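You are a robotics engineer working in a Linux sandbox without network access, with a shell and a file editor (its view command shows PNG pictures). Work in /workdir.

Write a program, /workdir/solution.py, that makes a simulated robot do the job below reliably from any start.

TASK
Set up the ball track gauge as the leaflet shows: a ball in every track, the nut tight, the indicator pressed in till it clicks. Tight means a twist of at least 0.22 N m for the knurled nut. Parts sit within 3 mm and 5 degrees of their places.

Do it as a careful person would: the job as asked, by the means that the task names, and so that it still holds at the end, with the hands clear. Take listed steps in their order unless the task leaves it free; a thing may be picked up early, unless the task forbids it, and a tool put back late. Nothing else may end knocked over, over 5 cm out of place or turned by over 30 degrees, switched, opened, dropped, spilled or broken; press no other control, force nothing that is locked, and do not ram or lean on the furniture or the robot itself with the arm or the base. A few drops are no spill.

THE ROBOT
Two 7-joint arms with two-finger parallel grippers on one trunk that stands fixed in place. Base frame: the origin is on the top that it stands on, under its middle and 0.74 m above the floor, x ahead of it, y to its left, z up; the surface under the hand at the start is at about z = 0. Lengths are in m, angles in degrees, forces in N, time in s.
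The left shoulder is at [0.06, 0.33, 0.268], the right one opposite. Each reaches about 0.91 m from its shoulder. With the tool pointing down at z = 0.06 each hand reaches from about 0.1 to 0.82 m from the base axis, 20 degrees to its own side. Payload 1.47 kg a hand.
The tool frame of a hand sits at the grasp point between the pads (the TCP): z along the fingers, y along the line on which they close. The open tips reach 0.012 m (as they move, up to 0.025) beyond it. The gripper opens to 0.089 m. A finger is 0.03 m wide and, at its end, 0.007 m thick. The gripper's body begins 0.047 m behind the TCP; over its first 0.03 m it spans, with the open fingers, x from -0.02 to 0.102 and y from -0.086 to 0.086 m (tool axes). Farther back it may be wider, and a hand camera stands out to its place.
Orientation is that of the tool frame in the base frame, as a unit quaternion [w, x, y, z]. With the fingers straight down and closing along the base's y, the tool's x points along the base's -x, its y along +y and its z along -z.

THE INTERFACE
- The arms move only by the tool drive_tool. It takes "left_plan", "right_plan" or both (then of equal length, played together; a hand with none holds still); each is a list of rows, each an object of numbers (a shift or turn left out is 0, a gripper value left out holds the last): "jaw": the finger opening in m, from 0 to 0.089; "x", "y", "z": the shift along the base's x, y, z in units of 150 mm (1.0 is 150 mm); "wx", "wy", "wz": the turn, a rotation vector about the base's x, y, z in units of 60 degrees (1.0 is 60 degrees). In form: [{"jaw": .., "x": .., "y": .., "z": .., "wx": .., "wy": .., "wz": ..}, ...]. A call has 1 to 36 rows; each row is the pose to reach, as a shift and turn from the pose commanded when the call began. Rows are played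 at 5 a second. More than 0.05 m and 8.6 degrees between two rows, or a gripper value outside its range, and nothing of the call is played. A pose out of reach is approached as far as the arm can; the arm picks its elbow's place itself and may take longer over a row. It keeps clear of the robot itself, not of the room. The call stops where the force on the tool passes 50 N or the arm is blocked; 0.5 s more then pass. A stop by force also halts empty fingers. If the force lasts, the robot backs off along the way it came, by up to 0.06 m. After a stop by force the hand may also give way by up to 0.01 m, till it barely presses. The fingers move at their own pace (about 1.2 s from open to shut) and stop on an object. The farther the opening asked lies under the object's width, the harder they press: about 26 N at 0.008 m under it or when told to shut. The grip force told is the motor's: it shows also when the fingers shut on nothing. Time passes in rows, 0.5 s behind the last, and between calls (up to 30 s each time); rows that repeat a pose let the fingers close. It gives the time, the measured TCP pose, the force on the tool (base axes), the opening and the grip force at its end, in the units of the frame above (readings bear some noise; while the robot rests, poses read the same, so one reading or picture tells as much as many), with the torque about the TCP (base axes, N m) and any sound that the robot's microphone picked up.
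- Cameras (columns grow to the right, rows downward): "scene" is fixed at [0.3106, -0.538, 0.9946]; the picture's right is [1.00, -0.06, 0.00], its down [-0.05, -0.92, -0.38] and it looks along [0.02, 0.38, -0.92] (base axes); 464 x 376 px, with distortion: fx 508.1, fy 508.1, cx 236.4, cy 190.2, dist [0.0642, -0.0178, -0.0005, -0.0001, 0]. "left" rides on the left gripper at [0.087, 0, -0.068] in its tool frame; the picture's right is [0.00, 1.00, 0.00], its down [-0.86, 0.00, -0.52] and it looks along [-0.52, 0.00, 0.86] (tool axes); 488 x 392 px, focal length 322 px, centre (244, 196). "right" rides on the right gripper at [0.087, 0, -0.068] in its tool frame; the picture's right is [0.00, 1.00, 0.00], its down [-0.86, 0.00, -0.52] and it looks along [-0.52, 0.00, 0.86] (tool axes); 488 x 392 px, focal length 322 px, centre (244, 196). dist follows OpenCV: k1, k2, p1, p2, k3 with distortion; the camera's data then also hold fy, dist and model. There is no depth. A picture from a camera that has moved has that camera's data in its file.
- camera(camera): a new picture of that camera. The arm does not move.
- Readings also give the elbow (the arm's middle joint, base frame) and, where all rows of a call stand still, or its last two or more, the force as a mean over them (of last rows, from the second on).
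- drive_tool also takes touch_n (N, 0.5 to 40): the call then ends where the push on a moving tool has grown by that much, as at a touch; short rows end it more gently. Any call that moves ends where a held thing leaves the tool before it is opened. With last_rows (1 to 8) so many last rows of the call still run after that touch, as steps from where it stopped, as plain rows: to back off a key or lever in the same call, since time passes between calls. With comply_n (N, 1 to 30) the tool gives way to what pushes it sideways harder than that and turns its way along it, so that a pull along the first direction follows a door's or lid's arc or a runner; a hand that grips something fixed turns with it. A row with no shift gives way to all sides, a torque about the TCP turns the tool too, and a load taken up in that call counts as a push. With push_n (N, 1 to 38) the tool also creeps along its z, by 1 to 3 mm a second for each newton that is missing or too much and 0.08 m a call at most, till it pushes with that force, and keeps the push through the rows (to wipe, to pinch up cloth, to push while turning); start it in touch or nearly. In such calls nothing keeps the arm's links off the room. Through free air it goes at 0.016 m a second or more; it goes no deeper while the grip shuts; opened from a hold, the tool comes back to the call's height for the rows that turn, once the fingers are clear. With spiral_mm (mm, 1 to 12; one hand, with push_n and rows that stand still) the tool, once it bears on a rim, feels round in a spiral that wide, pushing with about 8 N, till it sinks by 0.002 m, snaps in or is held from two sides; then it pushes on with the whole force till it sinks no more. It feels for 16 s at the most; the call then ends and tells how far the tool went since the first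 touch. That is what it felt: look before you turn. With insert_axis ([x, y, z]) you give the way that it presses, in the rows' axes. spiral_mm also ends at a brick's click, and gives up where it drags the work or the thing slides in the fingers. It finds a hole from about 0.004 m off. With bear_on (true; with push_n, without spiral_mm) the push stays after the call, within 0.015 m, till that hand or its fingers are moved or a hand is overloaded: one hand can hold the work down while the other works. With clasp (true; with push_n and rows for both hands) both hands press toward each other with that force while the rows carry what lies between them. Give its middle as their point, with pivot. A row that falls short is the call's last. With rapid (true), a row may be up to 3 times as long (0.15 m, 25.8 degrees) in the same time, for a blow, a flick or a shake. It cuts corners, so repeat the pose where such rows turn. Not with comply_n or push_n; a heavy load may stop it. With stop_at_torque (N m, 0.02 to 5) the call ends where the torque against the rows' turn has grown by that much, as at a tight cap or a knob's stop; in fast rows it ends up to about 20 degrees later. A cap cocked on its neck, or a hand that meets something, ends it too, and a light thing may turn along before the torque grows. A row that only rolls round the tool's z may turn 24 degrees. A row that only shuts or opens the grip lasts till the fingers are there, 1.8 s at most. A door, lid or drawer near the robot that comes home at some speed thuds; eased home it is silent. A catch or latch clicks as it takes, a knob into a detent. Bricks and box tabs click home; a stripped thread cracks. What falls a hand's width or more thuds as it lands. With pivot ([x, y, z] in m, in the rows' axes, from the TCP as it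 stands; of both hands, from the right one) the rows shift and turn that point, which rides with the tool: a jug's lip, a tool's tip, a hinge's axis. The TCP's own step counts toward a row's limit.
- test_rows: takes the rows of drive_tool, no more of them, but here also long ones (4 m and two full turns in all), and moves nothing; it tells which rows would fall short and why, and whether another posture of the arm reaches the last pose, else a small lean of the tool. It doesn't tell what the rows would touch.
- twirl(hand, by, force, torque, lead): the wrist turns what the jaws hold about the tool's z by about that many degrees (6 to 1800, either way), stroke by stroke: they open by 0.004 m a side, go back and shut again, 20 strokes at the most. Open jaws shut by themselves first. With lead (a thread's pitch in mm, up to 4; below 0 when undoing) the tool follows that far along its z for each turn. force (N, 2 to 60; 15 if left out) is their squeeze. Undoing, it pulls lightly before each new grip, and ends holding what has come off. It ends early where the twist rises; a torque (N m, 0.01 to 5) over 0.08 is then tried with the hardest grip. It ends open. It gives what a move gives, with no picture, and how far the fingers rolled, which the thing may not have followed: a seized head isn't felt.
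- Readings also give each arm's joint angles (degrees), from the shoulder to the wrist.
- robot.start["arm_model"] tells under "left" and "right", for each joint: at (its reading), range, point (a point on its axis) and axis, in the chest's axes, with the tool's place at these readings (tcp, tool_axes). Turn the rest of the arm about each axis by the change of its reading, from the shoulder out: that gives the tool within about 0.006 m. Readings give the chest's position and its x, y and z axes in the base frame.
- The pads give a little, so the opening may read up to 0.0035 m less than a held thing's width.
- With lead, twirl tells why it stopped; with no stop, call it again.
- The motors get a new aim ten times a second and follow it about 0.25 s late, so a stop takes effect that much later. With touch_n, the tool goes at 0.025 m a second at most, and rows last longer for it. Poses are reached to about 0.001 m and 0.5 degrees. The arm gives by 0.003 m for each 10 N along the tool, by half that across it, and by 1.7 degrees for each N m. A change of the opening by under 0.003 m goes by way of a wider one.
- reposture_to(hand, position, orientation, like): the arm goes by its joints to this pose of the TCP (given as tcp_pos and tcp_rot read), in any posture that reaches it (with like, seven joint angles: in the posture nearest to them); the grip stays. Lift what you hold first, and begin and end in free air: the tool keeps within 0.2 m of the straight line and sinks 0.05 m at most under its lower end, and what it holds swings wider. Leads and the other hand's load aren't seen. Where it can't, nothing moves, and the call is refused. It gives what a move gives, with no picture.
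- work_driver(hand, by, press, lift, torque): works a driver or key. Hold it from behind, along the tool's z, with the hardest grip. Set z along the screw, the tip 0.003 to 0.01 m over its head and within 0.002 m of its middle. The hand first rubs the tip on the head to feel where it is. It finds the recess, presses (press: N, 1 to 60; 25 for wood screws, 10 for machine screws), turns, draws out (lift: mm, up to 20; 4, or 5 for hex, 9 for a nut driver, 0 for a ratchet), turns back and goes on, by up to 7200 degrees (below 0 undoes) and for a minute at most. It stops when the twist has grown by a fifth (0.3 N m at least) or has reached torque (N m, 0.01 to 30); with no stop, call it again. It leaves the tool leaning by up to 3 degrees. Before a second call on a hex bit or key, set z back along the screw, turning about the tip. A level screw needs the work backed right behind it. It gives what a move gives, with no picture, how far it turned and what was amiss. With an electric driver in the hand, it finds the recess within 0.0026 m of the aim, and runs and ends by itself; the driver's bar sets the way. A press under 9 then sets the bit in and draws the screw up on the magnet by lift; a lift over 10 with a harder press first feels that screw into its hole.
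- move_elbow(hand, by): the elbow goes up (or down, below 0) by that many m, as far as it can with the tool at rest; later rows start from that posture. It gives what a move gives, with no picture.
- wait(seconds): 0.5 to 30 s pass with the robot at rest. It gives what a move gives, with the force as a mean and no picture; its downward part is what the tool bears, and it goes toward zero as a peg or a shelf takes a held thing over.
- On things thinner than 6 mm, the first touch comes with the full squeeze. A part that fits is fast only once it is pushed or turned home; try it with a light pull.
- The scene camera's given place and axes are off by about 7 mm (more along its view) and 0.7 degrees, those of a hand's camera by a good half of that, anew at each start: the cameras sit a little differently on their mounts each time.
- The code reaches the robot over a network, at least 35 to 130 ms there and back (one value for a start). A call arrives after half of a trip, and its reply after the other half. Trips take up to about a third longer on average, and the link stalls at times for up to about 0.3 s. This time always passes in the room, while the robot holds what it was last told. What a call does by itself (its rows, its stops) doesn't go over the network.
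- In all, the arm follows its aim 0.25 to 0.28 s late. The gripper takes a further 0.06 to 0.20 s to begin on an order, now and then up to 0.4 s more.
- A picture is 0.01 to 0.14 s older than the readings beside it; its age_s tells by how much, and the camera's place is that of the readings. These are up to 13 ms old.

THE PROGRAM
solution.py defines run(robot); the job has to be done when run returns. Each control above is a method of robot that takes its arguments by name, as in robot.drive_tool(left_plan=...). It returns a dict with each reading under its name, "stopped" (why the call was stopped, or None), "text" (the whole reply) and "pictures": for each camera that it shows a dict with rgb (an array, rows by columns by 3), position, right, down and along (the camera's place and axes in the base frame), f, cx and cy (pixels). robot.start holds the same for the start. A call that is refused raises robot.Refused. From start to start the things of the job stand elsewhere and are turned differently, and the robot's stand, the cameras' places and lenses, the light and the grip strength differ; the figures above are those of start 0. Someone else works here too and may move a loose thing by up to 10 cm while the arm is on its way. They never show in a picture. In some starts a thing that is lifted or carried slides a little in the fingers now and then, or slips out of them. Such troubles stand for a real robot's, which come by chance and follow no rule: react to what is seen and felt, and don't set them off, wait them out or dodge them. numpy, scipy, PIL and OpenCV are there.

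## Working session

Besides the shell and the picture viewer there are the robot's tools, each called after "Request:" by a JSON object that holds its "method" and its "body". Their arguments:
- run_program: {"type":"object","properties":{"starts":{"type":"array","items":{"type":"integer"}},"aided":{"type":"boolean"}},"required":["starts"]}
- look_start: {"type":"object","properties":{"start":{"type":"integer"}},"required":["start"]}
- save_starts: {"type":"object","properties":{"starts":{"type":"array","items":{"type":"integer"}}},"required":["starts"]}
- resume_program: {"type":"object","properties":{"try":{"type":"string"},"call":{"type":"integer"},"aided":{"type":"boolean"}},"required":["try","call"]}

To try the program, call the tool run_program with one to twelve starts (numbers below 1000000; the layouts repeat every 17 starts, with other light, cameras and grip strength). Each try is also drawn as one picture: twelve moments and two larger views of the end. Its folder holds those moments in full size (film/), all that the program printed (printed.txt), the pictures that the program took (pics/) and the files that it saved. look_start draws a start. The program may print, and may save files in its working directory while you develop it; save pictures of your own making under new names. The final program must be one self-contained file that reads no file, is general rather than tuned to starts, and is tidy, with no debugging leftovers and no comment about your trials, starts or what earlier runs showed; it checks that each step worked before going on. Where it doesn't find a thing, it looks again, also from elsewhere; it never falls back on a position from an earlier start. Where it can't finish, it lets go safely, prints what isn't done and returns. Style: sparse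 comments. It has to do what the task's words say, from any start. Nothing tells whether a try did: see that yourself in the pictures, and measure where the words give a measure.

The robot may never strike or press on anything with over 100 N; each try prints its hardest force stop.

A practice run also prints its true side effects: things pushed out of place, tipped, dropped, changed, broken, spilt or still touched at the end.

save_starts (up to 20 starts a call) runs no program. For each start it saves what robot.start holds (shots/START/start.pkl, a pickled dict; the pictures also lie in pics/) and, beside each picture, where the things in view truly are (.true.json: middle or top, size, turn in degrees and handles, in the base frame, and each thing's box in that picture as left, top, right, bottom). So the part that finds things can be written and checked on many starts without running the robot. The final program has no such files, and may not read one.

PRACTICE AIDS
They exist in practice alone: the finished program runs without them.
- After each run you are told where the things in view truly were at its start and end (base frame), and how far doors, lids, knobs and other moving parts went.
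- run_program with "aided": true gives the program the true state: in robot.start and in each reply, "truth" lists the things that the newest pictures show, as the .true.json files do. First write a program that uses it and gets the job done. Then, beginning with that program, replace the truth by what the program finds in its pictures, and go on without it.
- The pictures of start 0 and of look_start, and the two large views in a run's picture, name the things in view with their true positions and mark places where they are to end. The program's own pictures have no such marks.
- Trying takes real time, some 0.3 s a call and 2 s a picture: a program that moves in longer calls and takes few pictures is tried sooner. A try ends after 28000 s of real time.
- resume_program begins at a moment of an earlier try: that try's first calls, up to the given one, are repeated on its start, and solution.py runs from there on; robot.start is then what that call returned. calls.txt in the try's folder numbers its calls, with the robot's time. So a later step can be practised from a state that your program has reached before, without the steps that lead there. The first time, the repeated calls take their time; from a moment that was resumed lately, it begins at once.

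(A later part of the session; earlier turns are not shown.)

```bash
cd /workdir; cat dev/things.py
```

```text
TRACKS = (69, 111, 189, 231, 309, 351)
TRACK_RADIUS, RING_TOP, POST_TOP = 0.028, 0.044, 0.0875
PEDESTALS = [(x, y, 0.0) for x in (-0.042, 0.0, 0.042) for y in (-0.021, 0.021)]
BALL_RADIUS, BALL_LEVEL = 0.007, 0.0183


class Grip(NamedTuple):
    """A way to hold a part: its width there, the height of the finger tips on it, and the end they come from (1 is the top)."""
    width: float
    tips: float
    end: int = 1
    play: float = 0.022

    @property
    def opening(self):
        return self.width + self.play


class Part(Thing):
    """A round thing to pick up; seat is the height of its foot once it is in place."""
    tumbles = [turn(UP * 137.5 * k) @ turn([0, np.degrees(np.arccos(z)), 0]) for k, z in enumerate(np.linspace(1, -1, 120))]
    leeway = (0.004, 0.004, 0.004, 15, 15, 0)

    def __init__(self, name, grips, seat, *shape, **more):
        super().__init__(name, *shape, **more)
        self.grips, self.seat = [Grip(*grip) for grip in grips], seat
        self.astray, self.pedestal, self.hue = False, None, self.cue if self.cue in ("gold", "red", "dark") else "plain"

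    def lay(self, middle, R):
        self.pos, self.R = middle - R[:, 2] * self.top / 2, R

    def tips_at(self, grip, way):
        """Leaning fingers stand back by their leading corner."""
        axis = self.R[:, 2]
        across = way - axis * (way @ axis)
        return self.pos + axis * (grip.tips + grip.end * 0.015 * norm(across)) + 0.010 * across

    def grasp_point(self, grip, R):
        """The TCP's place for a grasp with these tool axes, the finger tips kept off the table."""
        tips = self.tips_at(grip, R[:, 2])
        tips[2] = max(tips[2], 0.0015 + 0.015 * abs(R[2, 0]) + 0.5 * grip.opening * abs(R[2, 1]))
        return tips - R[:, 2] * tip_reach(grip.width)


class Ball(Part):
    tumbles, leeway = [np.eye(3)], (0.004, 0.004, 0, 0, 0, 0)

    def __init__(self, pedestal):
        super().__init__("ball", [(2 * BALL_RADIUS, 0.002, 1, 0.016)], 0.033, [(BALL_RADIUS, 0.0, 2 * BALL_RADIUS)],
                         inner=loop(0.003, BALL_RADIUS))
        self.pedestal = pedestal

    def shell(self):
        return np.vstack([loop(BALL_RADIUS * np.sin(a), BALL_RADIUS * (1 - np.cos(a)), 8) for a in np.radians([0, 45, 90])])

    def tips_at(self, grip, way):
        return self.pos + UP * BALL_RADIUS + way * (BALL_RADIUS - grip.tips)

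    def disc(self, eye, radius, count=32, phase=0.0):
        """A circle round the ball's middle, square to the line of sight, in the ball's frame."""
        way = (eye - self.pos) @ self.R - UP * BALL_RADIUS
        return UP * BALL_RADIUS + loop(radius, 0.0, count, phase) @ turn(swing(UP, way / norm(way))).T

    def outline(self, eye):
        return np.stack([self.disc(eye, BALL_RADIUS), self.disc(eye, BALL_RADIUS, phase=0.01)], 1)


class Bench:
    """The things on the table, sized as their edges show in pictures."""

    def __init__(self):
        self.gauge = Thing("gauge", [((0.0648, 0.0548), 0.0003, 0.0169), (0.0397, 0.0169, 0.0435), (0.0062, 0.0169, 0.086)],
                           "dark", loop((0.056, 0.047), 0.016, 24), loop((0.078, 0.068), 0.008, 24), yaws=range(0, 180, 12))
        self.leaflet = Thing("leaflet", [((0.21, 0.158), -0.002, 0.0)], "grey", loop((0.195, 0.143), 0.0, 40),
                             loop((0.225, 0.173), 0.0, 40), yaws=range(0, 360, 5), tilt=57.0, level=0.1325)
        self.stand = Thing("ball stand", [((0.065, 0.0433), 0.0003, 0.0119)] + [(0.007, 0.0119, 0.0183, at) for at in PEDESTALS],
                           "blue", loop((0.059, 0.037), 0.008, 24), loop((0.076, 0.054), 0.005, 24), yaws=range(0, 180, 12))
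        self.cone = Part("cone", [(0.022, 0.032), (0.056, 0.018, -1)], 0.018,
                         [(0.0064, 0.0, 0.0), (0.0281, 0.0003, 0.0133), (0.0208, 0.0133, 0.0266), (0.011, 0.0266, 0.0434),
                          (0.0064, 0.0434, 0.0434)], "gold", loop(0.018, 0.018), loop(0.044, 0.012))
        self.cover = Part("cover", [(0.034, 0.007), (0.062, 0.012, -1)], 0.0475,
                          [(0.0114, 0.0, 0.0), (0.0168, 0.0, 0.0), (0.0309, 0.0005, 0.0046), (0.0168, 0.0046, 0.0198),
                           (0.0114, 0.0206, 0.0206)], "red", loop(0.0145, 0.013), loop(0.029, 0.010))
        self.nut = Part("nut", [(0.0335, 0.004), (0.0335, 0.0115, -1)], 0.069,
                        [(0.0064, 0.0, 0.0), (0.013, 0.0, 0.0037), (0.0163, 0.0037, 0.0156), (0.0064, 0.0156, 0.0156)],
                        "dark", loop(0.012, 0.012), loop(0.026, 0.009))
        self.indicator = Part("indicator", [(0.0406, 0.016), (0.0406, 0.029, -1)], 0.0765,
                              [(0.003, 0.0, 0.014), (0.0065, 0.014, 0.0171), (0.0202, 0.0171, 0.027), (0.0203, 0.027, 0.0311),
                               (0.0181, 0.033, 0.033)], "light", loop(0.013, 0.033), loop(0.024, 0.030), level=0.014)
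        self.balls = [Ball(np.add(at, UP * BALL_LEVEL)) for at in PEDESTALS]
        self.block = Thing("indicator stand", [((0.03, 0.03), 0.0003, 0.0095), (0.010, 0.0095, 0.026)], "dark",
                           loop((0.026, 0.026), 0.009, 24), loop((0.036, 0.036), 0.005, 24), yaws=range(0, 90, 6))
        self.ears = Thing("gauge's ears", [((0.089, 0.012), 0.0, 0.009)])
        self.mast = Thing("mast", [(0.050, 0.0, 0.09), ((0.09, 0.027), 0.09, 0.107, (-0.015, 0.0, 0.0))])
        self.mast.pos = np.zeros(3)

    def things(self, but=()):
        return [thing for thing in (self.gauge, self.leaflet, self.stand, self.cone, self.cover, self.nut, self.indicator,
                                    self.block, self.ears, self.mast, *self.balls) if thing.pos is not None and thing not in but]

    def company(self, thing):
        """The thing and what shares its place."""
        return (thing, *self.balls) + {self.indicator: (self.block,), self.gauge: (self.ears,)}.get(thing, ())

    def assembly(self):
        """The gauge and what sits on its post."""
        return [thing for thing in self.things() if norm((thing.pos - self.gauge.pos)[:2]) < 0.01]

    def follow(self, thing):
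        """Brings what goes with a thing to its new pose."""
        if thing is self.gauge:
            self.ears.pos, self.ears.R = thing.pos, thing.R
        elif thing is self.stand:
            for ball in self.balls:
                ball.pos = ball.pos if ball.pedestal is None else thing.world(ball.pedestal)

    def gap(self, points, but=()):
        return np.min([thing.gap(points) for thing in self.things(but)], 0, initial=1.0)

    def landing(self, start, end):
        """Where the line from start to end, on the table, first comes close to something."""
        points = np.linspace(start, end, 200)
        return points[np.argmax(np.minimum(self.gap(points, (self.mast, self.leaflet)), points[:, 2] - 0.007) < 0.008)]

    def misfit(self, part, shifts):
        """How far the part would hover over, or sink into, what it lies on after each shift; it may sit on the post or in its stand."""
        points = part.world(part.shell()) + shifts[:, None]
        gap = np.minimum(self.gap(points, (part,)), points[..., 2]).min(1)
        offsets = [np.linalg.norm((part.pos + shifts - thing.pos)[:, :2], axis=1) for thing in (self.gauge, self.block)]
        return np.where(np.min(offsets, 0) < 0.004, 0.0, np.abs(gap))

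    def track(self, angle, radius=TRACK_RADIUS, z=0.033):
        return self.gauge.world(radius * spoke(angle) + z * UP)
```

```bash
cd /workdir; cat dev/task.py
```

```text
class Setback(Trouble):
    """A step went wrong in a way that another try may mend."""


def hand_points(opening):
    """Points on the fingers, the gripper's body, the camera and the wrist, in the tool frame."""
    sections = np.concatenate([finger_sections(opening, side)[:4, None] for side in (-1, 1)], 1)
    fingers = np.concatenate([a + (b - a) * t for a, b in zip(sections, sections[1:]) for t in (0, 0.33, 0.67)])
    body = [[x, y, z] for x in np.linspace(-0.02, 0.104, 9) for y in (-0.03, -0.01, 0.01, 0.03) for z in (-0.047, -0.09)]
    return np.vstack([fingers.reshape(-1, 3), body, *(loop(0.055, z, 8) for z in (-0.12, -0.18, -0.24, -0.30))])


class Hand(Arm):
    """An arm with what it holds; it keeps clear of the things on the bench."""

    def __init__(self, robot, side, bench):
        super().__init__(robot, side)
        self.bench, self.held, self.hold, self.grip, self.taken_from = bench, None, None, None, None

    def moving_points(self, opening):
        if self.held is None:
            return hand_points(opening)
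        return np.vstack([hand_points(opening), self.hold[0] + self.held.shell() @ self.hold[1].T])

    def clearance(self, poses, opening, but=()):
        points = self.moving_points(opening)
        points = np.concatenate([p + points @ R.T for p, R in poses])
        return float(np.min(self.bench.gap(points, (self.held, self.bench.mast, *but))))

    def strain(self, p, R):
        """How awkward a pose is: the tool leaning, the wrist rolled far or close to the arm's foot."""
        roll = abs(self.polar(p, R)[3] - 180)
        wrist = (p - 0.25 * R[:, 2] - self.base) @ spoke(self.heading(p))
        return norm(swing(-UP, R[:, 2])) / 20 + roll / 90 + 20 * (roll > 155) + 60 * max(0.0, 0.225 - wrist)

    def crowding(self, pose, openings, but):
        """The cost of being near things and the mast; infinite in touch."""
        room = min(self.clearance([pose], opening, but) for opening in openings)
        mast = self.bench.mast.gap(pose[0] + hand_points(max(openings)) @ pose[1].T).min()
        return 300 * max(0.0, 0.010 - room) + 200 * max(0.0, 0.005 - mast) if room > 0.001 else np.inf

    def go(self, p, R, jaw=None):
        """Up, across and down, no higher than it takes to clear everything. False if the pose is out of reach."""
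        opening = max(self.opening, jaw or 0.0)
        depth = -min((self.moving_points(opening) @ axes[2]).min() for axes in (self.R, R))
        for height in np.array([0.058, 0.08, 0.102, 0.125, 0.16, 0.22, 0.30]) + depth:
            up, over = (at_height(self.p, max(self.p[2], height)), self.R), (at_height(p, max(p[2], height)), R)
            if self.clearance([up] + self.path([over], 0.015, up), opening) > 0.011:
                break
        poses = self.path([up], 0.025) + [up] if up[0][2] > self.p[2] + 0.002 else []
        poses += self.path([over], 0.03 if self.held else 0.04, up)
        poses += [over] + self.path([(p, R)], 0.02, over) if over[0][2] > p[2] + 0.002 else []
        arrived = self.play(poses + [(p, R)] * 2, jaw)
        self.check_hold()
        if self.reply["stopped"]:
            raise Setback("the arm was stopped on its way")
        return arrived

    def park(self):
        heading, radius, height = (-45, 0.22, 0.64) if self.side == "left" else (-30, 0.26, 0.32)
        place = self.base + radius * spoke(heading) + height * UP
        if norm(self.p - place) > 0.05:
            self.move(at_height(self.p, max(self.p[2], 0.22)), step=0.025, rest=0)
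            self.move(place, upright(heading + 180), rest=0)

    def unwind(self):
        """Takes the wrist from its starting roll, which may be near either stop, toward the middle of its range."""
        axis, angle = np.array(self.robot.start["arm_model"][self.side]["axis"][6]), self.read("joint angles")[6]
        self.play([(self.p, turn(-axis * angle * t) @ self.R) for t in np.arange(1, 8) * 0.045])
        self.raise_elbow()

    def raise_elbow(self):
        if abs(self.read("joint angles")[2]) > 25:
            self.take(self.robot.move_elbow(hand=self.side, by=0.2))

    def close_on(self, part, grip):
        """True if the fingers find the part's width; they square it up between them."""
        if abs(self.set_jaw(0.0) - grip.width) > 0.003:
            self.set_jaw(grip.opening)
            return False
        R = self.rot.T @ part.R
        middle = (self.rot.T @ (part.world(UP * grip.tips) - self.pos)) * [1, 0, 1]
        R = turn(swing(R[:, 2], R[:, 2] * [1, 0, 1])) @ R
        self.held, self.grip, self.hold = part, grip, (middle - R[:, 2] * grip.tips, R)
        return True

    def check_hold(self):
        part = self.held
        if part is not None:
            part.pos, part.R = self.pos + self.rot @ self.hold[0], self.rot @ self.hold[1]
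            if self.opening < self.grip.width - 0.005 or "left the tool" in self.reply["text"]:
                self.held, part.astray = None, True
                raise Setback(f"the {part.name} slipped out of the fingers")

    def let_go(self, play=0.012):
        self.held = None
        self.set_jaw(self.grip.width + play)

    def put_back(self):
        part, (p, R) = self.held, self.taken_from
        self.go(p + UP * 0.025, R)
        self.move(p, step=0.005, touch_n=3)
        self.check_hold()
        self.let_go()
        part.astray = True

    def pose_for(self, foot, yaw):
        """The tool pose that has the held part upright with its foot at this point."""
        axis = self.hold[1][:, 2]
        R = upright(yaw, np.degrees(np.arctan2(-axis[0], -axis[2])))
        return foot - R @ self.hold[0], R

    def easiest(self, options, but):
        """Of (cost, opening, pose, choice), the choice whose pose the arm reaches best with room round the hand."""
        options = [(cost + self.strain(*pose), *rest, pose) for cost, pose, *rest in options]
        roomy = []
        for cost, openings, choice, pose in sorted(options, key=lambda option: option[0]):
            if cost > 20 or (len(roomy) > 30 and cost > min(option[0] for option in roomy)):
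                break
            cost += self.crowding(pose, openings, but)
            if cost < 20:
                roomy.append((cost, choice, pose))
        for _, choice, (p, R) in sorted(roomy, key=lambda option: option[0])[:40]:
            if self.reaches([(at_height(p, 0.15), R), (p, R)]):
                return choice
        return None

    def choose_grasp(self, part, failed):
        """A grip and tool axes for it, unlike those that have failed."""
        options = []
        for grip in part.grips:
            axis = grip.end * part.R[:, 2]
            frame = turn(UP * bearing(axis + 1e-3 * spoke(self.heading(part.pos)))) @ turn([0, norm(swing(UP, axis + 1e-9)), 0])
            for lean in (0, 7, -7, 14, -14, 20, -20, 26, -26, 35, -35, 45, -45, 58, -58):
                for R in (frame @ upright(roll, lean) for roll in range(0, 360, 15)):
                    if R[2, 2] < -0.6 and abs(R[2, 1]) < 0.35 and (grip.end > 0 or lean < 21):
                        cost = abs(lean) / 20 + 2 * (grip.end < 0) + 3 * sum(norm(turn_of(R @ old.T)) < 25 for old in failed)
                        options.append((cost, (part.grasp_point(grip, R), R), (grip.width, grip.opening), (grip, R)))
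        choice = self.easiest(options, (part,))
        if choice is None:
            raise Trouble(f"the {part.name} lies where the hand can't get at it")
        return choice

    def choose_yaw(self, foot):
        """The way to face when setting the held part down on the gauge."""
        yaws = self.heading(foot) + np.arange(30, 331, 30)
        yaw = self.easiest([(0.0, self.pose_for(foot, yaw), (self.grip.opening,), yaw) for yaw in yaws], self.bench.assembly())
        if yaw is None:
            self.put_back()
            raise Setback("the part can't be brought to the post in this grasp")
        return yaw


SWEEP = ((-10, 0.275), (32, 0.32), (62, 0.42), (92, 0.28), (60, 0.58), (10, 0.48), (-50, 0.30))


class Eyes:
    """Finds and measures things with the hand's camera."""

    def __init__(self, hand):
        self.hand, self.bench, self.sight = hand, hand.bench, Sight()
        self.latest, self.gauge_view, self.overviews = None, None, []

    def look(self):
        view = View(self.hand.robot.camera(camera="right")["pictures"]["right"], self.sight, self.hand.opening)
        view.hide_behind(self.bench.mast)
        view.hide_behind(self.bench.leaflet)
        self.latest = view
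        return view

    def look_at(self, target, distance, roll=180.0, pitch=-31.1):
        """Takes a picture of the target from as near as there is room for the hand."""
        poses = [self.hand.aim_camera(target, distance + back, roll, slant)
                 for back in np.arange(0.0, 0.3, 0.03) for slant in (pitch, -31.1)]
        self.hand.go(*next((pose for pose in poses if self.hand.clearance([pose], 0.085) > 0.02), poses[-1]), jaw=0.085)
        return self.look()

    def sweep_view(self, heading, radius):
        return self.look_at(self.hand.base + radius * spoke(heading), 0.48)

    def confirm(self, thing, views, enough=0.8):
        """Measures a thing that is about where it is thought to be; it keeps its pose if it isn't there."""
        old, oblong = (thing.pos, thing.R), len(thing.turns) > 1
        strength = align(thing, views, grid(np.zeros(3), 0.014, 0.001))
        edges = fit(thing, views, (0.01, 0.01, 0, 0, 0, 5 * oblong), reaches=(5, 4, 2.5, 2) if oblong else (3, 2))
        note("confirm", thing, strength, edges)
        if strength + edges < enough:
            thing.pos, thing.R = old
            return False
        self.bench.follow(thing)
        return True

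    def spot(self, thing, views, centre, half):
        """Looks for the thing within half of centre; it keeps its pose if it isn't there."""
        old, step = (thing.pos, thing.R), min(np.abs(thing.outer[:, 0]).max() / 7, 0.015)
        places = grid(at_height(centre, thing.level), half, step)
        places = places[self.bench.gap(at_height(places, 0.004), self.bench.company(thing)) > 0.005]
        contrast = search(thing, views, places, thing.turns)
        note("spot", thing, contrast)
        if contrast > 0.4:
            if len(thing.turns) > 1:
                search(thing, views, grid(thing.pos, 1.5 * step, step / 3), [turn(UP * yaw) @ thing.R for yaw in range(-6, 7, 2)])
                thing.R = turn(UP * 180.0 * (old[0] is not None and thing.R[:, 0] @ old[1][:, 0] < 0)) @ thing.R
            if self.confirm(thing, views, 1.35 - contrast):
                return True
        thing.pos, thing.R = old
        return False

    def survey(self):
        bench, middle = self.bench, self.hand.base + 0.3 * spoke(35)
        self.overviews = views = [self.sweep_view(*aim) for aim in SWEEP[:4]]
        self.sight.learn_tint(views)
        for thing in (bench.leaflet, bench.gauge, bench.stand, bench.cone, bench.cover, bench.indicator, bench.nut):
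            while not self.spot(thing, views, middle, 0.45):
                if len(views) == len(SWEEP):
                    raise Trouble(f"the {thing.name} is nowhere to be seen")
                views.append(self.sweep_view(*SWEEP[len(views)]))
            if thing is bench.leaflet:
                for view in views:
                    view.hide_behind(thing)
            elif thing is bench.gauge:
                self.measure_gauge(views)
            elif thing is bench.indicator:
                search(bench.block, views, np.array([at_height(thing.pos, 0.0)]), bench.block.turns)
        for view in views:
            view.hide(bench.gauge.world(np.vstack([loop(0.04, 0.03), loop(0.022, 0.11)])), 3)
            for ball in bench.balls:
                view.hide(ball.world(ball.shell()), 5)

    def measure_gauge(self, far_views):
        """Views from several sides give both the gauge's pose and the way the camera sits on its mount."""
        gauge = self.bench.gauge
        views = [self.look_at(gauge.world(UP * 0.03), *aim) for aim in ((0.22, 255, 0), (0.22, 105, 0), (0.26, 180, -12))]
        edges = fit(gauge, views + far_views, (0.01, 0.01, 0, 0, 0, 3), camera_spread=(0.004,) * 3 + (0.5,) * 3,
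                    reaches=(16, 12, 8, 5, 3, 2, 2))
        note("gauge", gauge, edges, self.sight.offset * [1e3, 1e3, 1e3, 1, 1, 1])
        if edges < 0.4:
            raise Trouble("the gauge could not be measured")
        self.sight.slack, self.gauge_view = 4, self.latest
        spots = np.array([[self.bench.track(angle + flip, 0.032, RING_TOP) for angle in TRACKS] for flip in (0, 180)])
        darkness = np.nanmean([view.sample("dark", spots) for view in views], (0, 2))
        gauge.R = turn(UP * 180.0 * darkness.argmax()) @ gauge.R
        self.bench.follow(gauge)

    def find(self, thing):
        """Looks round the thing's last place, then over the whole table."""
        last = at_height(thing.pos, 0.0)
        if self.spot(thing, [self.look_at(last, 0.36, pitch=-10)], last, 0.16):
            return
        for aim in SWEEP:
            if self.spot(thing, [self.sweep_view(*aim)], self.hand.base + aim[1] * spoke(aim[0]), 0.36):
                return
        raise Trouble(f"the {thing.name} is nowhere to be seen")

    def examine(self, part, place):
        """Looks at a place from three sides, and fits the part there whichever way up; gives how well it fits."""
        views = [self.look_at(place, 0.24, roll, 0) for roll in (110, 180, 250)]
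        shifts, guesses, poses = grid(np.zeros(3), 0.026, 0.001), [], []
        for view in views:
            found = []
            for R in part.tumbles:
                part.lay(place, R)
                found.append((align(part, [view], shifts, 1), part.middle, R))
            for _, middle, R in heapq.nlargest(8, found, key=first):
                part.lay(middle, R)
                slides = (view.eye - middle) * ((np.arange(0.005, 0.11, 0.001) - middle[2]) / (view.eye - middle)[2])[:, None]
                scores = match(part, views, slides, 1) - 15 * self.bench.misfit(part, slides)
                guesses.append((scores.max(), middle + slides[scores.argmax()], R))
        for _, middle, R in heapq.nlargest(12, guesses, key=first):
            part.lay(middle, R)
            edges = fit(part, views, part.leeway, R, reaches=(5, 4, 3, 2, 2))
            hue = np.ma.masked_invalid([view.sample(part.hue, part.world(part.inner)) for view in views]).clip(0, 1).mean() or 0.0
            doubt = 30 * max(0.0, self.bench.misfit(part, np.zeros((1, 3)))[0] - 0.0025) + max(0.0, 0.5 - hue)
            poses.append((edges - doubt, part.middle, part.R))
        return max(poses, key=first)

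    def locate(self, part):
        """Finds a part that has been moved or has fallen, by what is new in pictures retaken from earlier poses."""
        last, part.pos, clues = part.middle, None, []
        for old in [self.gauge_view, *self.overviews]:
            self.hand.go(old.tool_p, old.tool_R, jaw=0.085)
            clues += [(weight, self.bench.landing(old.eye, spot)) for weight, spot in self.look().changes(old, part.hue)]
        note("clues", *[f"{weight:.2f} {place * 1e3}" for weight, place in sorted(clues, key=first)[::-1][:6]])
        places = [place for weight, place in heapq.nlargest(5, clues, key=first) if weight > 0.05]
        places.insert(2, self.bench.landing(last, at_height(last, 0.0)))
        best = (0.0, last, part.R)
        while places and best[0] < 0.62:
            place = places.pop(0)
            places = [other for other in places if norm((other - place)[:2]) > 0.015]
            best, part.pos = max(best, self.examine(part, place), key=first), None
            note("examined", place * 1e3, float(best[0]), best[1] * 1e3, best[2][:, 2])
        part.lay(*(best[1:] if best[0] > 0.48 else (last, part.R)))
        note("located", part)
        if not best[0] > 0.48:
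            raise Setback(f"the {part.name} is nowhere to be seen")
        part.astray = False

    def see_tracks(self):
        """The colours where each track's ball would show, and on the gauge round them; the post hides no track."""
        gauge, ball = self.bench.gauge, Ball(None)
        roll = 120 + (bearing(gauge.R[:, 0]) + 30 - self.hand.heading(gauge.pos)) % 120
        view, discs = self.look_at(gauge.world(UP * RING_TOP), 0.20, roll, -12), []
        for angle in TRACKS:
            ball.pos = self.bench.track(angle)
            discs.append(ball.world(np.vstack([ball.disc(view.eye, 0.0017 * k, 6 * k) for k in (1, 2, 3)])))
        around = gauge.world(np.vstack([loop(0.038, RING_TOP, 48), loop(0.016, 0.046, 24), loop((0.058, 0.048), 0.017, 48)]))
        return view.colours(np.array(discs)), view.colours(around)

    def empty_tracks(self, bare):
        """The tracks that still look as they did on the bare ring."""
        tracks, around = (now - then for now, then in zip(self.see_tracks(), bare))
        change = np.nanmedian(np.linalg.norm(tracks - np.nanmedian(around, 0), axis=-1), 1)
        note("tracks", change)
        return [angle for angle, amount in zip(TRACKS, change) if not amount > 0.35]

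    def on_post(self, part):
        """Whether the part shows at its place on the gauge."""
        seat = self.bench.gauge.world(UP * part.seat)
        part.pos, part.R = seat, np.eye(3)
        edges = fit(part, [self.look_at(part.world(UP * part.top), 0.19, pitch=-5)], (0.0005, 0.0005, 0.003, 0, 0, 0))
        note("on post", part, edges, (part.pos - seat) * 1e3)
        part.pos, part.astray = seat, edges < 0.45
        return not part.astray


class Job:
    def __init__(self, robot):
        self.robot, self.bench = robot, Bench()
        self.right, self.left = Hand(robot, "right", self.bench), Hand(robot, "left", self.bench)
        self.eyes = Eyes(self.right)
        self.failed_grasps = []

    def sight(self, part):
        """Measures the part, or the stand that it sits on, from where the hand is."""
        thing = self.bench.stand if part.pedestal is not None else part
        if not self.eyes.confirm(thing, [self.eyes.look()]):
            part.astray = True
            raise Setback(f"the {part.name} is not where it was")

    def look_for(self, part):
        if part.pedestal is not None:
            self.eyes.find(self.bench.stand)
            part.astray = False
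        else:
            if part is self.bench.indicator:
                self.eyes.find(self.bench.block)
            self.eyes.locate(part)

    def reach_for(self, part, grip, R):
        """Brings the open fingers round the part, looking on the way and when there."""
        hand, p = self.right, part.grasp_point(grip, R)
        rise = UP - R[:, 1] * R[2, 1]
        hand.go(p + rise * max(0.092 - p[2], 0.035), R, grip.opening)
        self.sight(part)
        for _ in range(3):
            p = part.grasp_point(grip, R)
            if hand.clearance([(p, R)], grip.opening, (part,)) < 0:
                raise Setback(f"there is no room for this grasp of the {part.name}")
            if not hand.play(hand.path([(p + rise * (hand.p[2] - p[2]), R), (p, R)], 0.005) + [(p, R)], touch_n=4):
                self.failed_grasps.append(R)
                hand.move(hand.p + rise * 0.02, step=0.01)
                self.sight(part)
                raise Setback(f"the hand did not get down to the {part.name}")
            hand.settle()
            self.sight(part)
            miss = (part.grasp_point(grip, R) - hand.pos) @ R
            note("miss", miss * 1e3)
            if abs(miss[0]) < 0.002 and abs(miss[1]) < 0.0015:
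                break

    def pick(self, part):
        hand = self.right
        if hand.held is part:
            return
        if part.astray:
            self.look_for(part)
        hand.raise_elbow()
        grip, R = hand.choose_grasp(part, self.failed_grasps)
        note("grasp", part.name, grip.end, hand.polar(part.pos, R), hand.read("joint angles"))
        self.reach_for(part, grip, R)
        part.pedestal = None
        if not hand.close_on(part, grip):
            part.astray = True
            self.failed_grasps.append(R)
            raise Setback(f"the fingers did not close on the {part.name}")
        hand.taken_from, self.failed_grasps = (hand.pos, R), []
        hand.move(hand.p + UP * 0.02, step=0.005, rest=0)
        hand.check_hold()

    def hand_over(self, part):
        """The right hand holds the part out by its foot, and the left one takes it by its top."""
        right, left = self.right, self.left
        axis = right.hold[1][:, 2]
        R = upright(-90, np.degrees(np.arctan2(axis[0], axis[2])) / 2 - 90)
        right.go(np.array([0.28, -0.02, 0.22]), R)
        right.settle(0.0006)
        grip, way = part.grips[0], -part.R[:, 2]
        R = np.array([-right.rot[:, 1] * np.sign(-right.rot[0, 1]), way, way]).T
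        R[:, 1] = np.cross(way, R[:, 0])
        p = part.grasp_point(grip, R)
        taken = left.move(p - 0.05 * way, R, jaw=grip.opening) and left.move(p, step=0.005, touch_n=4) and left.settle(0.0006)
        if not (taken and left.close_on(part, grip)):
            left.move(p - 0.05 * way, step=0.01)
            left.park()
            right.take(left.reply)
            right.put_back()
            raise Setback(f"the left hand could not take the {part.name}")
        left.taken_from = left.pose_for(at_height(right.taken_from[0], 0.0), left.heading(right.taken_from[0]) + 180)
        right.let_go(0.02)
        right.move(right.p - 0.05 * right.R[:, 2], step=0.01, rest=0)
        right.park()

    def fetch(self, part):
        """Gives the hand that holds the part by its top."""
        if self.left.held is None:
            self.left.park()
            self.pick(part)
            if self.right.grip.end > 0:
                return self.right
            self.hand_over(part)
        return self.left

    def insert(self, hand, push, seat):
        """Feels the held part onto the post, and down until its foot is at the seat's height."""
        part, gauge = hand.held, self.bench.gauge
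        yaw = hand.choose_yaw(gauge.world(UP * seat))
        for spiral in (3, 5, 7):
            hand.go(*hand.pose_for(gauge.world(UP * (POST_TOP + 0.016)), yaw))
            hand.move(*hand.pose_for(gauge.world(UP * (POST_TOP + 0.006)), yaw), touch_n=4)
            hand.settle()
            hand.check_hold()
            hand.heard = ""
            for _ in range(2):
                hand.play([(hand.p, hand.R)] * 2, push_n=push, spiral_mm=spiral, insert_axis=[0, 0, -1])
                hand.check_hold()
                note("inserted", part, (part.pos - gauge.world(UP * seat)) * 1e3, hand.heard)
                if part.pos[2] < seat + 0.006 or "snap" in hand.heard:
                    return
                if part.pos[2] > POST_TOP - 0.006:
                    break
            hand.move(hand.p + UP * (POST_TOP + 0.016 - part.pos[2]), step=0.005, touch_n=10)
            hand.check_hold()
        hand.put_back()
        raise Setback(f"the {part.name} did not go down the post")

    def release(self, hand):
        hand.let_go()
        hand.move(hand.p + UP * 0.04, step=0.01, rest=0)
        self.left.park()

    def check_seated(self, part):
        if not self.eyes.on_post(part):
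            raise Setback(f"the {part.name} doesn't show on the post")
        self.eyes.gauge_view = self.eyes.latest

    def mount(self, part):
        hand = self.fetch(part)
        self.insert(hand, 10, part.seat)
        self.release(hand)
        self.check_seated(part)

    def load_track(self, ball, angle):
        hand, track = self.right, self.bench.track(angle)
        self.pick(ball)
        heading = hand.heading(track)
        R = upright(heading + 90 + (bearing(track - self.bench.gauge.pos) - heading - 90) % 180)
        middle = hand.hold[0] + hand.hold[1][:, 2] * BALL_RADIUS
        p = at_height(track - R @ middle, 0.0505 + tip_reach(hand.grip.width))
        hand.go(p + UP * 0.025, R)
        hand.move(p, step=0.005, touch_n=3)
        hand.settle()
        hand.check_hold()
        hand.let_go(0.006)
        hand.move(hand.p + UP * 0.03, step=0.01, rest=0)

    def fill_tracks(self):
        bare, empty, waiting = self.eyes.see_tracks(), list(TRACKS), list(self.bench.balls)

        def next_ball():
            ball = waiting[0]
            try:
                self.load_track(ball, empty[0])
            except Setback as setback:
                if not ball.astray:
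                    raise
                print(setback)
            empty[:], ball.astray = self.eyes.empty_tracks(bare), True
            if len(empty) >= len(waiting):
                raise Setback("the ball is not in a track")
            waiting.pop(0).pos, self.eyes.gauge_view = None, self.eyes.latest

        while waiting:
            self.attempt(next_ball)

    def screw_on(self, nut):
        hand, gauge = self.fetch(nut), self.bench.gauge
        self.insert(hand, 8, nut.seat + 0.004)
        self.release(hand)
        hand, grip = self.right, nut.grips[0]
        nut.pos, nut.R, R = gauge.world(UP * (nut.seat + 0.004)), np.eye(3), upright(hand.heading(gauge.pos) + 180)
        p = nut.grasp_point(grip, R) + UP * 0.002
        hand.go(p + UP * 0.025, R, grip.width + 0.010)
        hand.move(p, step=0.005, touch_n=4)
        hand.settle()
        for _ in range(5):
            hand.take(self.robot.twirl(hand="right", by=900, force=15, torque=0.3, lead=1.0))
            hand.sync()
            if hand.reply["stopped"]:
                break
        if "rose to the torque" not in str(hand.reply["stopped"]):
            raise Trouble("the nut did not come tight")
        hand.grip = grip
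        self.release(hand)
        self.check_seated(nut)

    def press_in(self, indicator):
        hand = self.fetch(indicator)
        self.insert(hand, 6, indicator.seat)
        for push in (12, 20):
            if "snap" not in hand.heard:
                hand.play([(hand.p, hand.R)] * 5, push_n=push, insert_axis=[0, 0, -1])
        if "snap" not in hand.heard:
            raise Trouble("the indicator did not click")
        self.release(hand)
        self.check_seated(indicator)

    def attempt(self, step, *arguments):
        for _ in range(6):
            try:
                return step(*arguments)
            except Setback as setback:
                print(f"{setback}; trying again")
        raise Trouble("it kept going wrong")

    def get_ready(self):
        self.left.unwind()
        self.left.park()
        self.right.unwind()
        self.eyes.survey()

    def withdraw(self):
        for hand in (self.left, self.right):
            try:
                if hand.held is not None:
                    hand.put_back()
            except Setback as setback:
                print(setback)
                hand.let_go()
            hand.park()

    def work(self):
        bench = self.bench
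        steps = [("finding the parts", self.get_ready), ("the cone", self.attempt, self.mount, bench.cone),
                 ("the balls", self.fill_tracks), ("the cover", self.attempt, self.mount, bench.cover),
                 ("the nut", self.attempt, self.screw_on, bench.nut), ("the indicator", self.attempt, self.press_in, bench.indicator)]
        try:
            while steps:
                steps[0][1](*steps[0][2:])
                steps.pop(0)
            print("The gauge is set up.")
        except (Trouble, self.robot.Refused) as trouble:
            print(f"Stopped because {trouble}. Not done: {', '.join(step[0] for step in steps)}.")
        self.withdraw()


def run(robot):
    Job(robot).work()
```

```bash
cd /workdir; cat dev/debug.py; cat dev/x3.py; cat dev/ex.py; cat dev/offt.py; cat dev/off.py; cat dev/kin.py; cat dev/lg.sh; cat dev/show.py; cat dev/samples.py; cat dev/scan.py; ls runs
```

```text
# ---- development only ----
import pickle, time, sys, traceback
np.set_printoptions(precision=2, suppress=True, linewidth=200)
LOG, VIEWS, STATE, JOINTS = [], [], {}, []
NAMES = {'cone': 'gauge cone', 'cover': 'ball cover', 'nut': 'knurled nut', 'indicator': 'round indicator', 'ball': 'steel ball'}


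def _fmt(w):
    if isinstance(w, Thing):
        s = f"{w.name} {np.round(w.pos * 1e3, 1) if w.pos is not None else None}"
        T = STATE.get('truth') or []
        T = T['things'] if isinstance(T, dict) else T
        c = [np.array(t['centre']) for t in T if t['name'] == NAMES.get(w.name, w.name)]
        if c and w.pos is not None:
            mid = w.middle
            s += f" err{np.round((mid - min(c, key=lambda c: norm(c - mid))) * 1e3, 1)}"
        return s
    return f"{w:.2f}" if isinstance(w, float) else str(w)


def _log(*what):
    LOG.append(f"{STATE.get('clock', 0):6.1f} c{STATE.get('calls', 0)} v{len(VIEWS) - 1} " + " ".join(_fmt(w) for w in what))


class _Robot:
    def __init__(self, robot):
        self._r, self.start, self.Refused = robot, robot.start, robot.Refused

    def __getattr__(self, name):
        def call(**kw):
            reply = getattr(self._r, name)(**kw)
            STATE['calls'] = STATE.get('calls', 0) + 1
            side = 'left' if 'left_plan' in kw or kw.get('hand') == 'left' else 'right'
            STATE['clock'] = reply.get('clock', STATE.get('clock', 0))
            if name == 'camera':
                STATE['truth'] = reply.get('truth')
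                job = STATE['job']
                pic = dict(reply['pictures'][kw['camera']])
                pic['rgb'] = cv2.imencode('.png', np.asarray(pic['rgb'])[..., ::-1])[1]
                stack = [f.name for f in traceback.extract_stack()]
                VIEWS.append(dict(pic=pic, opening=job.right.opening, truth=reply.get('truth'), offset=job.eyes.sight.offset, tint=job.eyes.sight.tint,
                                  tag='/'.join(stack[stack.index('_run') + 1 if '_run' in stack else -6:-1]), held=job.right.held and job.right.held.name, hold=job.right.hold,
                                  things=[(t.name, t.pos, t.R) for t in job.bench.things()], call=STATE['calls']))
            else:
                std = ('clock', 'left_', 'right_', 'chest', 'left joints', 'right joints', 'head pan')
                extra = [l for l in reply['text'].split('\n') if l and not l.startswith(std)]
                if 'right_joint angles' in reply:
                    STATE['q'] = reply['right_joint angles']
                    JOINTS.append((STATE['calls'], name, reply['right_tcp_pos'], reply['right_joint angles'], reply['left_joint angles']))
                if extra and (name != 'test_rows' or 'short' in reply['text']):
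                    _log('  ', name, ','.join(f'{k}={v}' for k, v in kw.items() if 'plan' not in k and k not in ('insert_axis', 'hand')), ' | '.join(extra).replace('the commanded pose is now the measured one','').replace(' (1 is at the shoulder)','').replace('the right tool went since the first touch','went').replace('right hand','')[:110 if name == 'test_rows' else 200],
                         *([side, np.array(reply[side + '_tcp_pos']) * 1e3, 'F', reply[side + '_wrist_force'], 'w', str(reply[side + '_gripper_width'])] if 'right_tcp_pos' in reply else []))
            return reply
        return call


_init, _run, _print = Job.__init__, run, print


def _new(self, robot):
    STATE['job'] = self
    _init(self, robot)


def print(*a):
    _log('PRINT', *a)
    _print(*a)


Job.__init__, note = _new, _log


def run(robot):
    try:
        _run(_Robot(robot))
    except Exception:
        print(traceback.format_exc(limit=-3)[-700:])
    _print('cpu %.0f' % time.process_time(), 'clock', STATE.get('clock'), 'calls', STATE.get('calls'), 'views', len(VIEWS))
    open('log.txt', 'w').write('\n'.join(LOG) + '\n')
    pickle.dump(VIEWS, open('views.pkl', 'wb'))
    pickle.dump(JOINTS, open('joints.pkl', 'wb'))


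# forced drops during the carry: DROPS lists the parts, each let go once
DROPS = list(globals().get('DROP_LIST', ['cone', 'ball', 'cover', 'nut', 'indicator']))
_rng = np.random.default_rng(int(time.time() * 1000) % 100000)
_go = Hand.go


def _drop_go(self, p, R, jaw=None):
    part = self.held
    if part is None or part.name not in DROPS or self.side == 'left':
        return _go(self, p, R, jaw)
    DROPS.remove(part.name)
    t = _rng.uniform(*globals().get('DROP_T', (0.0, 0.9)))
    tilt = _rng.choice(globals().get('DROP_TILT', [0, 0, 30, 50])) * (part.name != 'ball')
    spot = self.p + (p - self.p) * t
    spot[2] = min(p[2] + 0.01, self.p[2] + 0.05 + 0.1 * t) if norm((spot - p)[:2]) > 0.06 else p[2] + 0.005
    Rs = [upright(self.heading(spot) + roll, -tilt) for roll in _rng.permutation([90, 135, 225, 270])]
    Rs = [r for r in Rs if self.clearance([(spot, r)], 0.06) > 0.012 and self.strain(spot, r) < 5] if tilt else []
    _go(self, spot, Rs[0] if Rs else self.R)
    self.held, part.astray = None, True
    self.set_jaw(0.075)
    self.move(self.p + UP * 0.02)
    _print('X drop', part.name, 't%.1f' % t, 'tilt', tilt if Rs else 0)
    raise Setback('dropped')


Hand.go = _drop_go
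exec(open('/workdir/dev/offt.py').read())
def replay(run,last,name,place=None,verbose=True):
    R=rec(run); B=bench_of(R[last]); part=B.balls[0] if name=='ball' else getattr(B,name)
    views=[view_of(r) for r in R[last-2:last+1]]
    for v in views: v.hide_behind(B.mast); v.hide_behind(B.leaflet)
    E=Eyes(Hand(Fake(),'right',B)); it=iter(views); E.look_at=lambda *a:next(it)
    if place is None: place=views[1].eye+views[1].given_axes[:,2]*0.24
    global fit
    _fit=fit; seen=[]
    def spy(t,*a,**k):
        e=_fit(t,*a,**k); seen.append((round(e,2),round(float(t.R[2,2]),2),round(t.middle[2]*1e3,1),round(B.misfit(t,np.zeros((1,3)))[0]*1e3,1))); return e
    fit=spy; best=E.examine(part,place); fit=_fit
    if verbose: print(sorted(set(seen))[::-1][:8])
    part.lay(*best[1:]); return B,part,views,best
exec(open('/workdir/dev/off.py').read())
exec(open('/workdir/dev/task.py').read())
note=lambda *a:None
class Fake:
    def __init__(s,n=0): s.start=pickle.load(open(f'/workdir/shots/{n}/start.pkl','rb'))
    def test_rows(s,**k): return {'text':''}
def bench_of(r,B=None):
    B=B or Bench(); balls=list(B.balls)
    for name,pos,R in r['things']:
        t=balls.pop(0) if name=='ball' else next(t for t in vars(B).values() if isinstance(t,Thing) and t.name==name)
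        t.pos,t.R=pos,R
    return B
import sys, glob, json, time; sys.path.insert(0,'/workdir/dev')
for _f in ('core','vision','things'): exec(open(f'/workdir/dev/{_f}.py').read())
from truth import truth
np.set_printoptions(precision=2,suppress=True,linewidth=200)
def load(f,sight,opening=0.0888):
    d=json.load(open(f[:-4]+'.json')); d['rgb']=cv2.imread(f)[...,::-1]
    v=View(d,sight,opening); v.raw=np.ascontiguousarray(d['rgb'][...,::-1]); v.name=f; return v
def draw(v,things,k=2,gamma=.7,mask=False):
    im=(255*(v.raw/255.)**gamma).astype(np.uint8)
    if mask: im[v.clear==0]//=2
    im=cv2.resize(im,None,fx=k,fy=k,interpolation=cv2.INTER_CUBIC)
    for t in things:
        if t.pos is None: continue
        for q in (v.project(t.world(t.outline(v.eye)[:,0]))+.5)*k-.5:
            if abs(q).max()<5000: cv2.circle(im,(int(q[0]*16),int(q[1]*16)),16,(0,255,0),-1,cv2.LINE_AA,4)
    return im
def zoom(v,t,half,size=400,gamma=.7,things=None,c=None):
    c=t.world(UP*t.top/2) if c is None else c
    uv=v.project(c); k=size/(2*half*v.f/v.depth(c))
    M=np.array([[-k,0,size/2+k*uv[0]],[0,-k,size/2+k*uv[1]]])
    im=cv2.warpAffine((255*(v.raw/255.)**gamma).astype(np.uint8),M,(size,size),flags=cv2.INTER_CUBIC)
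    for t in ([t] if things is None else things):
        for q in v.project(t.world(t.outline(v.eye)[:,0]))@M[:,:2].T+M[:,2]: cv2.circle(im,(int(q[0]*16),int(q[1]*16)),16,(0,255,0),-1,cv2.LINE_AA,4)
    return im
def tile(ims,cols,out='/workdir/view/a.png'):
    ims=list(ims)
    while len(ims)%cols: ims.append(np.zeros_like(ims[0]))
    cv2.imwrite(out,np.vstack([np.hstack(ims[i:i+cols]) for i in range(0,len(ims),cols)]))

import pickle
def rec(run):
    return pickle.load(open(f'/workdir/runs/{run}/views.pkl','rb'))
def view_of(r,offset=None,slack=4):
    S=Sight(); S.offset=np.array(r['offset'] if offset is None else offset); S.tint=r['tint']; S.slack=slack
    d=dict(r['pic']); raw=cv2.imdecode(d['rgb'],1); d['rgb']=raw[...,::-1]
    v=View(d,S,r['opening']); v.raw=raw; v.rec=r; return v
def true_of(r,name):
    T=r['truth'] or []; T=T['things'] if isinstance(T,dict) else T
    name={'cone': 'gauge cone', 'cover': 'ball cover', 'nut': 'knurled nut', 'indicator': 'round indicator', 'ball': 'steel ball'}.get(name,name)
    return [t for t in T if t['name']==name]
def label(im,text):
    im=np.ascontiguousarray(im); cv2.putText(im,text,(3,14),0,0.45,(0,255,255),1); return im
exec(open('/workdir/dev/off.py').read())
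from scipy.optimize import least_squares
S0=pickle.load(open('/workdir/shots/3/start.pkl','rb'))
def fk(side,q,links=False):
    m=S0['arm_model'][side]; R=np.eye(3); t=np.zeros(3); pts=[]
    for a,p,d in zip(m['axis'],m['point'],np.subtract(q,m['at'])):
        a=np.array(a)/norm(a); p=np.array(p); pts.append(R@p+t+UP*.268)
        Q=turn(a*d); t=R@(p-Q@p)+t; R=R@Q
    out=R@np.array(m['tcp'])+t+UP*.268, R@np.array(m['tool_axes']).T
    return (out+(np.array(pts),)) if links else out
def ik(side,p,R,like):
    m=S0['arm_model'][side]; lo,hi=np.array(m['range']).T
    def f(q):
        a,B=fk(side,q); return np.r_[(a-p)*1e3,turn_of(B@R.T)*3,(q-like)*.01]
    r=least_squares(f,np.clip(like,lo+1,hi-1),bounds=(lo,hi)); return r.x,norm(r.fun[:6])
if __name__=='__main__':
    for H in ([.25,0,.2],[.28,.0,.22],[.3,0,.25]):
      H=np.array(H)
      for side,s in (('right',1),('left',-1)):
        for roll in (0,45,-45,90,-90):
            R=upright(-90*s,-90)@turn(UP*roll)
            q,e=ik(side,H,R,np.array([20,0,0,40,0,0,0.]))
            print(H,side,roll,'z',R[:,2].round(),'x',R[:,0].round(1),q.round(),round(e,1),fk(side,q,True)[2][[3,4,6]].ravel())
#!/bin/bash
sed -n "${2:-1},${3:-\$}p" /workdir/runs/$1/log.txt | sed -E 's/ +/ /g; s/\[ /[/g; s/ \]/]/g; s/([0-9]{2,})\.[0-9]*/\1/g; s/drive_tool/dt/; s/out of reach, approached as far as the arm can/OOR/; s/the arm would meet the robot.s body/SELF/; s/the push on the tool had grown by/push/; s/stopped in row/STOP/' | cut -c1-${W:-210}
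exec(open('/workdir/dev/off.py').read())
ims=[]
for a in sys.argv[2:]:
    run,idx=a.split(':'); R=rec(run+'/' if False else run)
    for i in map(int,idx.split(',')):
        im=(255*(view_of(R[i]).raw/255.)**.8).astype(np.uint8)
        ims.append(label(im,f"{run} {i} {'/'.join(R[i]['tag'].split('/')[-4:-1])}"))
tile(ims,int(sys.argv[1]))
exec(open('/workdir/dev/offt.py').read())
SAMPLES=[]
for f in sorted(glob.glob('/workdir/runs/*/views.pkl')):
    run=f.split('/')[-2]
    if run[:3] not in ('020','021'): continue
    R=rec(run)
    for i,r in enumerate(R):
        if 'sample' in r:
            name,n=r['sample']
            if n==0: continue
            T=[np.array(t['centre']) for k in range(i-n,i+1) for t in true_of(R[k],name) if name!='ball' or abs(t['centre'][2]-.0253)>.002 or True]
            tgt=view_of(r); c=tgt.eye+tgt.given_axes[:,2]*0.24
            SAMPLES.append(dict(run=run,i=i,n=n,name=name,recs=R[i-n+1:i+1],far=R[i-n],c=min(T,key=lambda t:norm(t-c)) if T else c))
exec(open('/workdir/dev/samples.py').read())
TUMBLES=[turn(UP*137.5*k)@turn([0,np.degrees(np.arccos(h)),0]) for k,h in enumerate(np.linspace(1,-1,120))]
def hue(part): return part.cue if part.cue in ('gold','red','dark') else 'plain'
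def lay(part,mid,R): part.pos,part.R=mid-R@(UP*part.top/2),R
def colour(part,views,shifts):
    inner=part.inner if part.inner is not None else loop(0.003,0.007)
    s=np.hstack([np.clip(v.sample(hue(part),part.world(inner[::2])+shifts[:,None]),0,1) for v in views])
    return np.nansum(s,1)/(np.isfinite(s).sum(1)+0.1*s.shape[1])
def scan(part,view,centre,half,step,slack=1):
    shifts=grid(np.zeros(3),half,step); lay(part,centre,np.eye(3))
    out=[]
    for R in TUMBLES[:1] if isinstance(part,Ball) else TUMBLES:
        lay(part,centre,R); out.append(match(part,[view],shifts,slack))
    return centre+shifts,np.array(out)
def setup(s):
    B=bench_of(s['far']); part=B.balls[0] if s['name']=='ball' else getattr(B,s['name'])
    t=[x for r in s['recs']+[s['far']]+rec(s['run'])[:3] for x in true_of(r,'indicator stand')][0]
    B.block.pos=at_height(np.array(t['centre']),0); B.block.R=turn(UP*t['yaw'])
    views=[view_of(r) for r in s['recs']]; far=view_of(s['far'])
    for v in views+[far]: v.hide_behind(B.mast); v.hide_behind(B.leaflet)
    return B,part,views,far
def examine(B,part,views,centre,verbose=False):
    guesses=[]
    for view in views:
        places,scores=scan(part,view,centre,0.024,0.001)
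        for k in np.argsort(-scores.max(1))[:8]:
            p=places[scores[k].argmax()]; lay(part,p,TUMBLES[k])
            way=(view.eye-p)/(view.eye-p)[2]
            sc=align(part,views,way*(np.arange(0.004,0.11,0.001)[:,None]-p[2]),1)
            guesses.append((sc,part.pos,part.R))
    res=[]
    for sc,pos,R in sorted(guesses,key=lambda g:-g[0])[:12]:
        part.pos,part.R=pos,R
        e=fit(part,views,(0.004,)*3+((0,0,0) if isinstance(part,Ball) else (15,15,0)),R,reaches=(5,4,3,2,2))
        m=match(part,views,np.zeros((1,3)))[0]
        res.append((m+e,m,e,colour(part,views,np.zeros((1,3)))[0],part.pos,part.R))
    return sorted(res,key=lambda r:-r[0])
def shell(part): return np.concatenate([loop(s.size,z,12) for s in part.solids for z in (s.low,s.high)]) if not isinstance(part,Ball) else np.array([[0,0,0.0],[.007,0,.007],[-.007,0,.007],[0,.007,.007],[0,-.007,.007]])
def sunk(B,part,shifts):
    pts=part.world(shell(part))+shifts[:,None]
    but=[t for t in B.things() if norm((t.pos-part.pos)[:2])<0.005]
    return np.minimum(B.gap(pts,but+[B.leaflet]),pts[...,2]).min(1)
def per_solid(part,views):
    out=[]; solids=part.solids
    for k,so in enumerate(solids):
        vals=[]
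        for v in views:
            pairs=part.outline(v.eye); own=np.abs(so.gap(pairs[:,0]))<1e-6
            if own.any(): vals.append(v.edge_strength(part.world(pairs[own]),np.zeros((1,3)))[0])
        vals=np.concatenate(vals) if vals else np.zeros(0); vals=vals[np.isfinite(vals)]
        out.append((len(vals),vals.mean() if len(vals) else 0))
    return out
002_start0
003_start0
004_start0
005_start0
006_start13
007_start0
008_start0
009_start0
010_start0
011_start1
011_start2
011_start3
011_start4
011_start5
011_start6
011_start7
011_start8
011_start9
012_start0
013_start0
013_start13
013_start4
014_start1
014_start13
014_start4
015_start1
015_start13
016_start0
016_start2
016_start3
016_start5
016_start6
016_start7
016_start8
016_start9
017_start3
018_start5
018_start9
019_start5
019_start9
020_start17
020_start20
020_start22
021_start17
021_start23
021_start24
021_start25
021_start27
021_start28
021_start29
021_start31
021_start32
021_start33
022_start34
022_start35
022_start36
022_start37
022_start39
022_start44
024_start34
024_start36
024_start44
025_start38
025_start40
```

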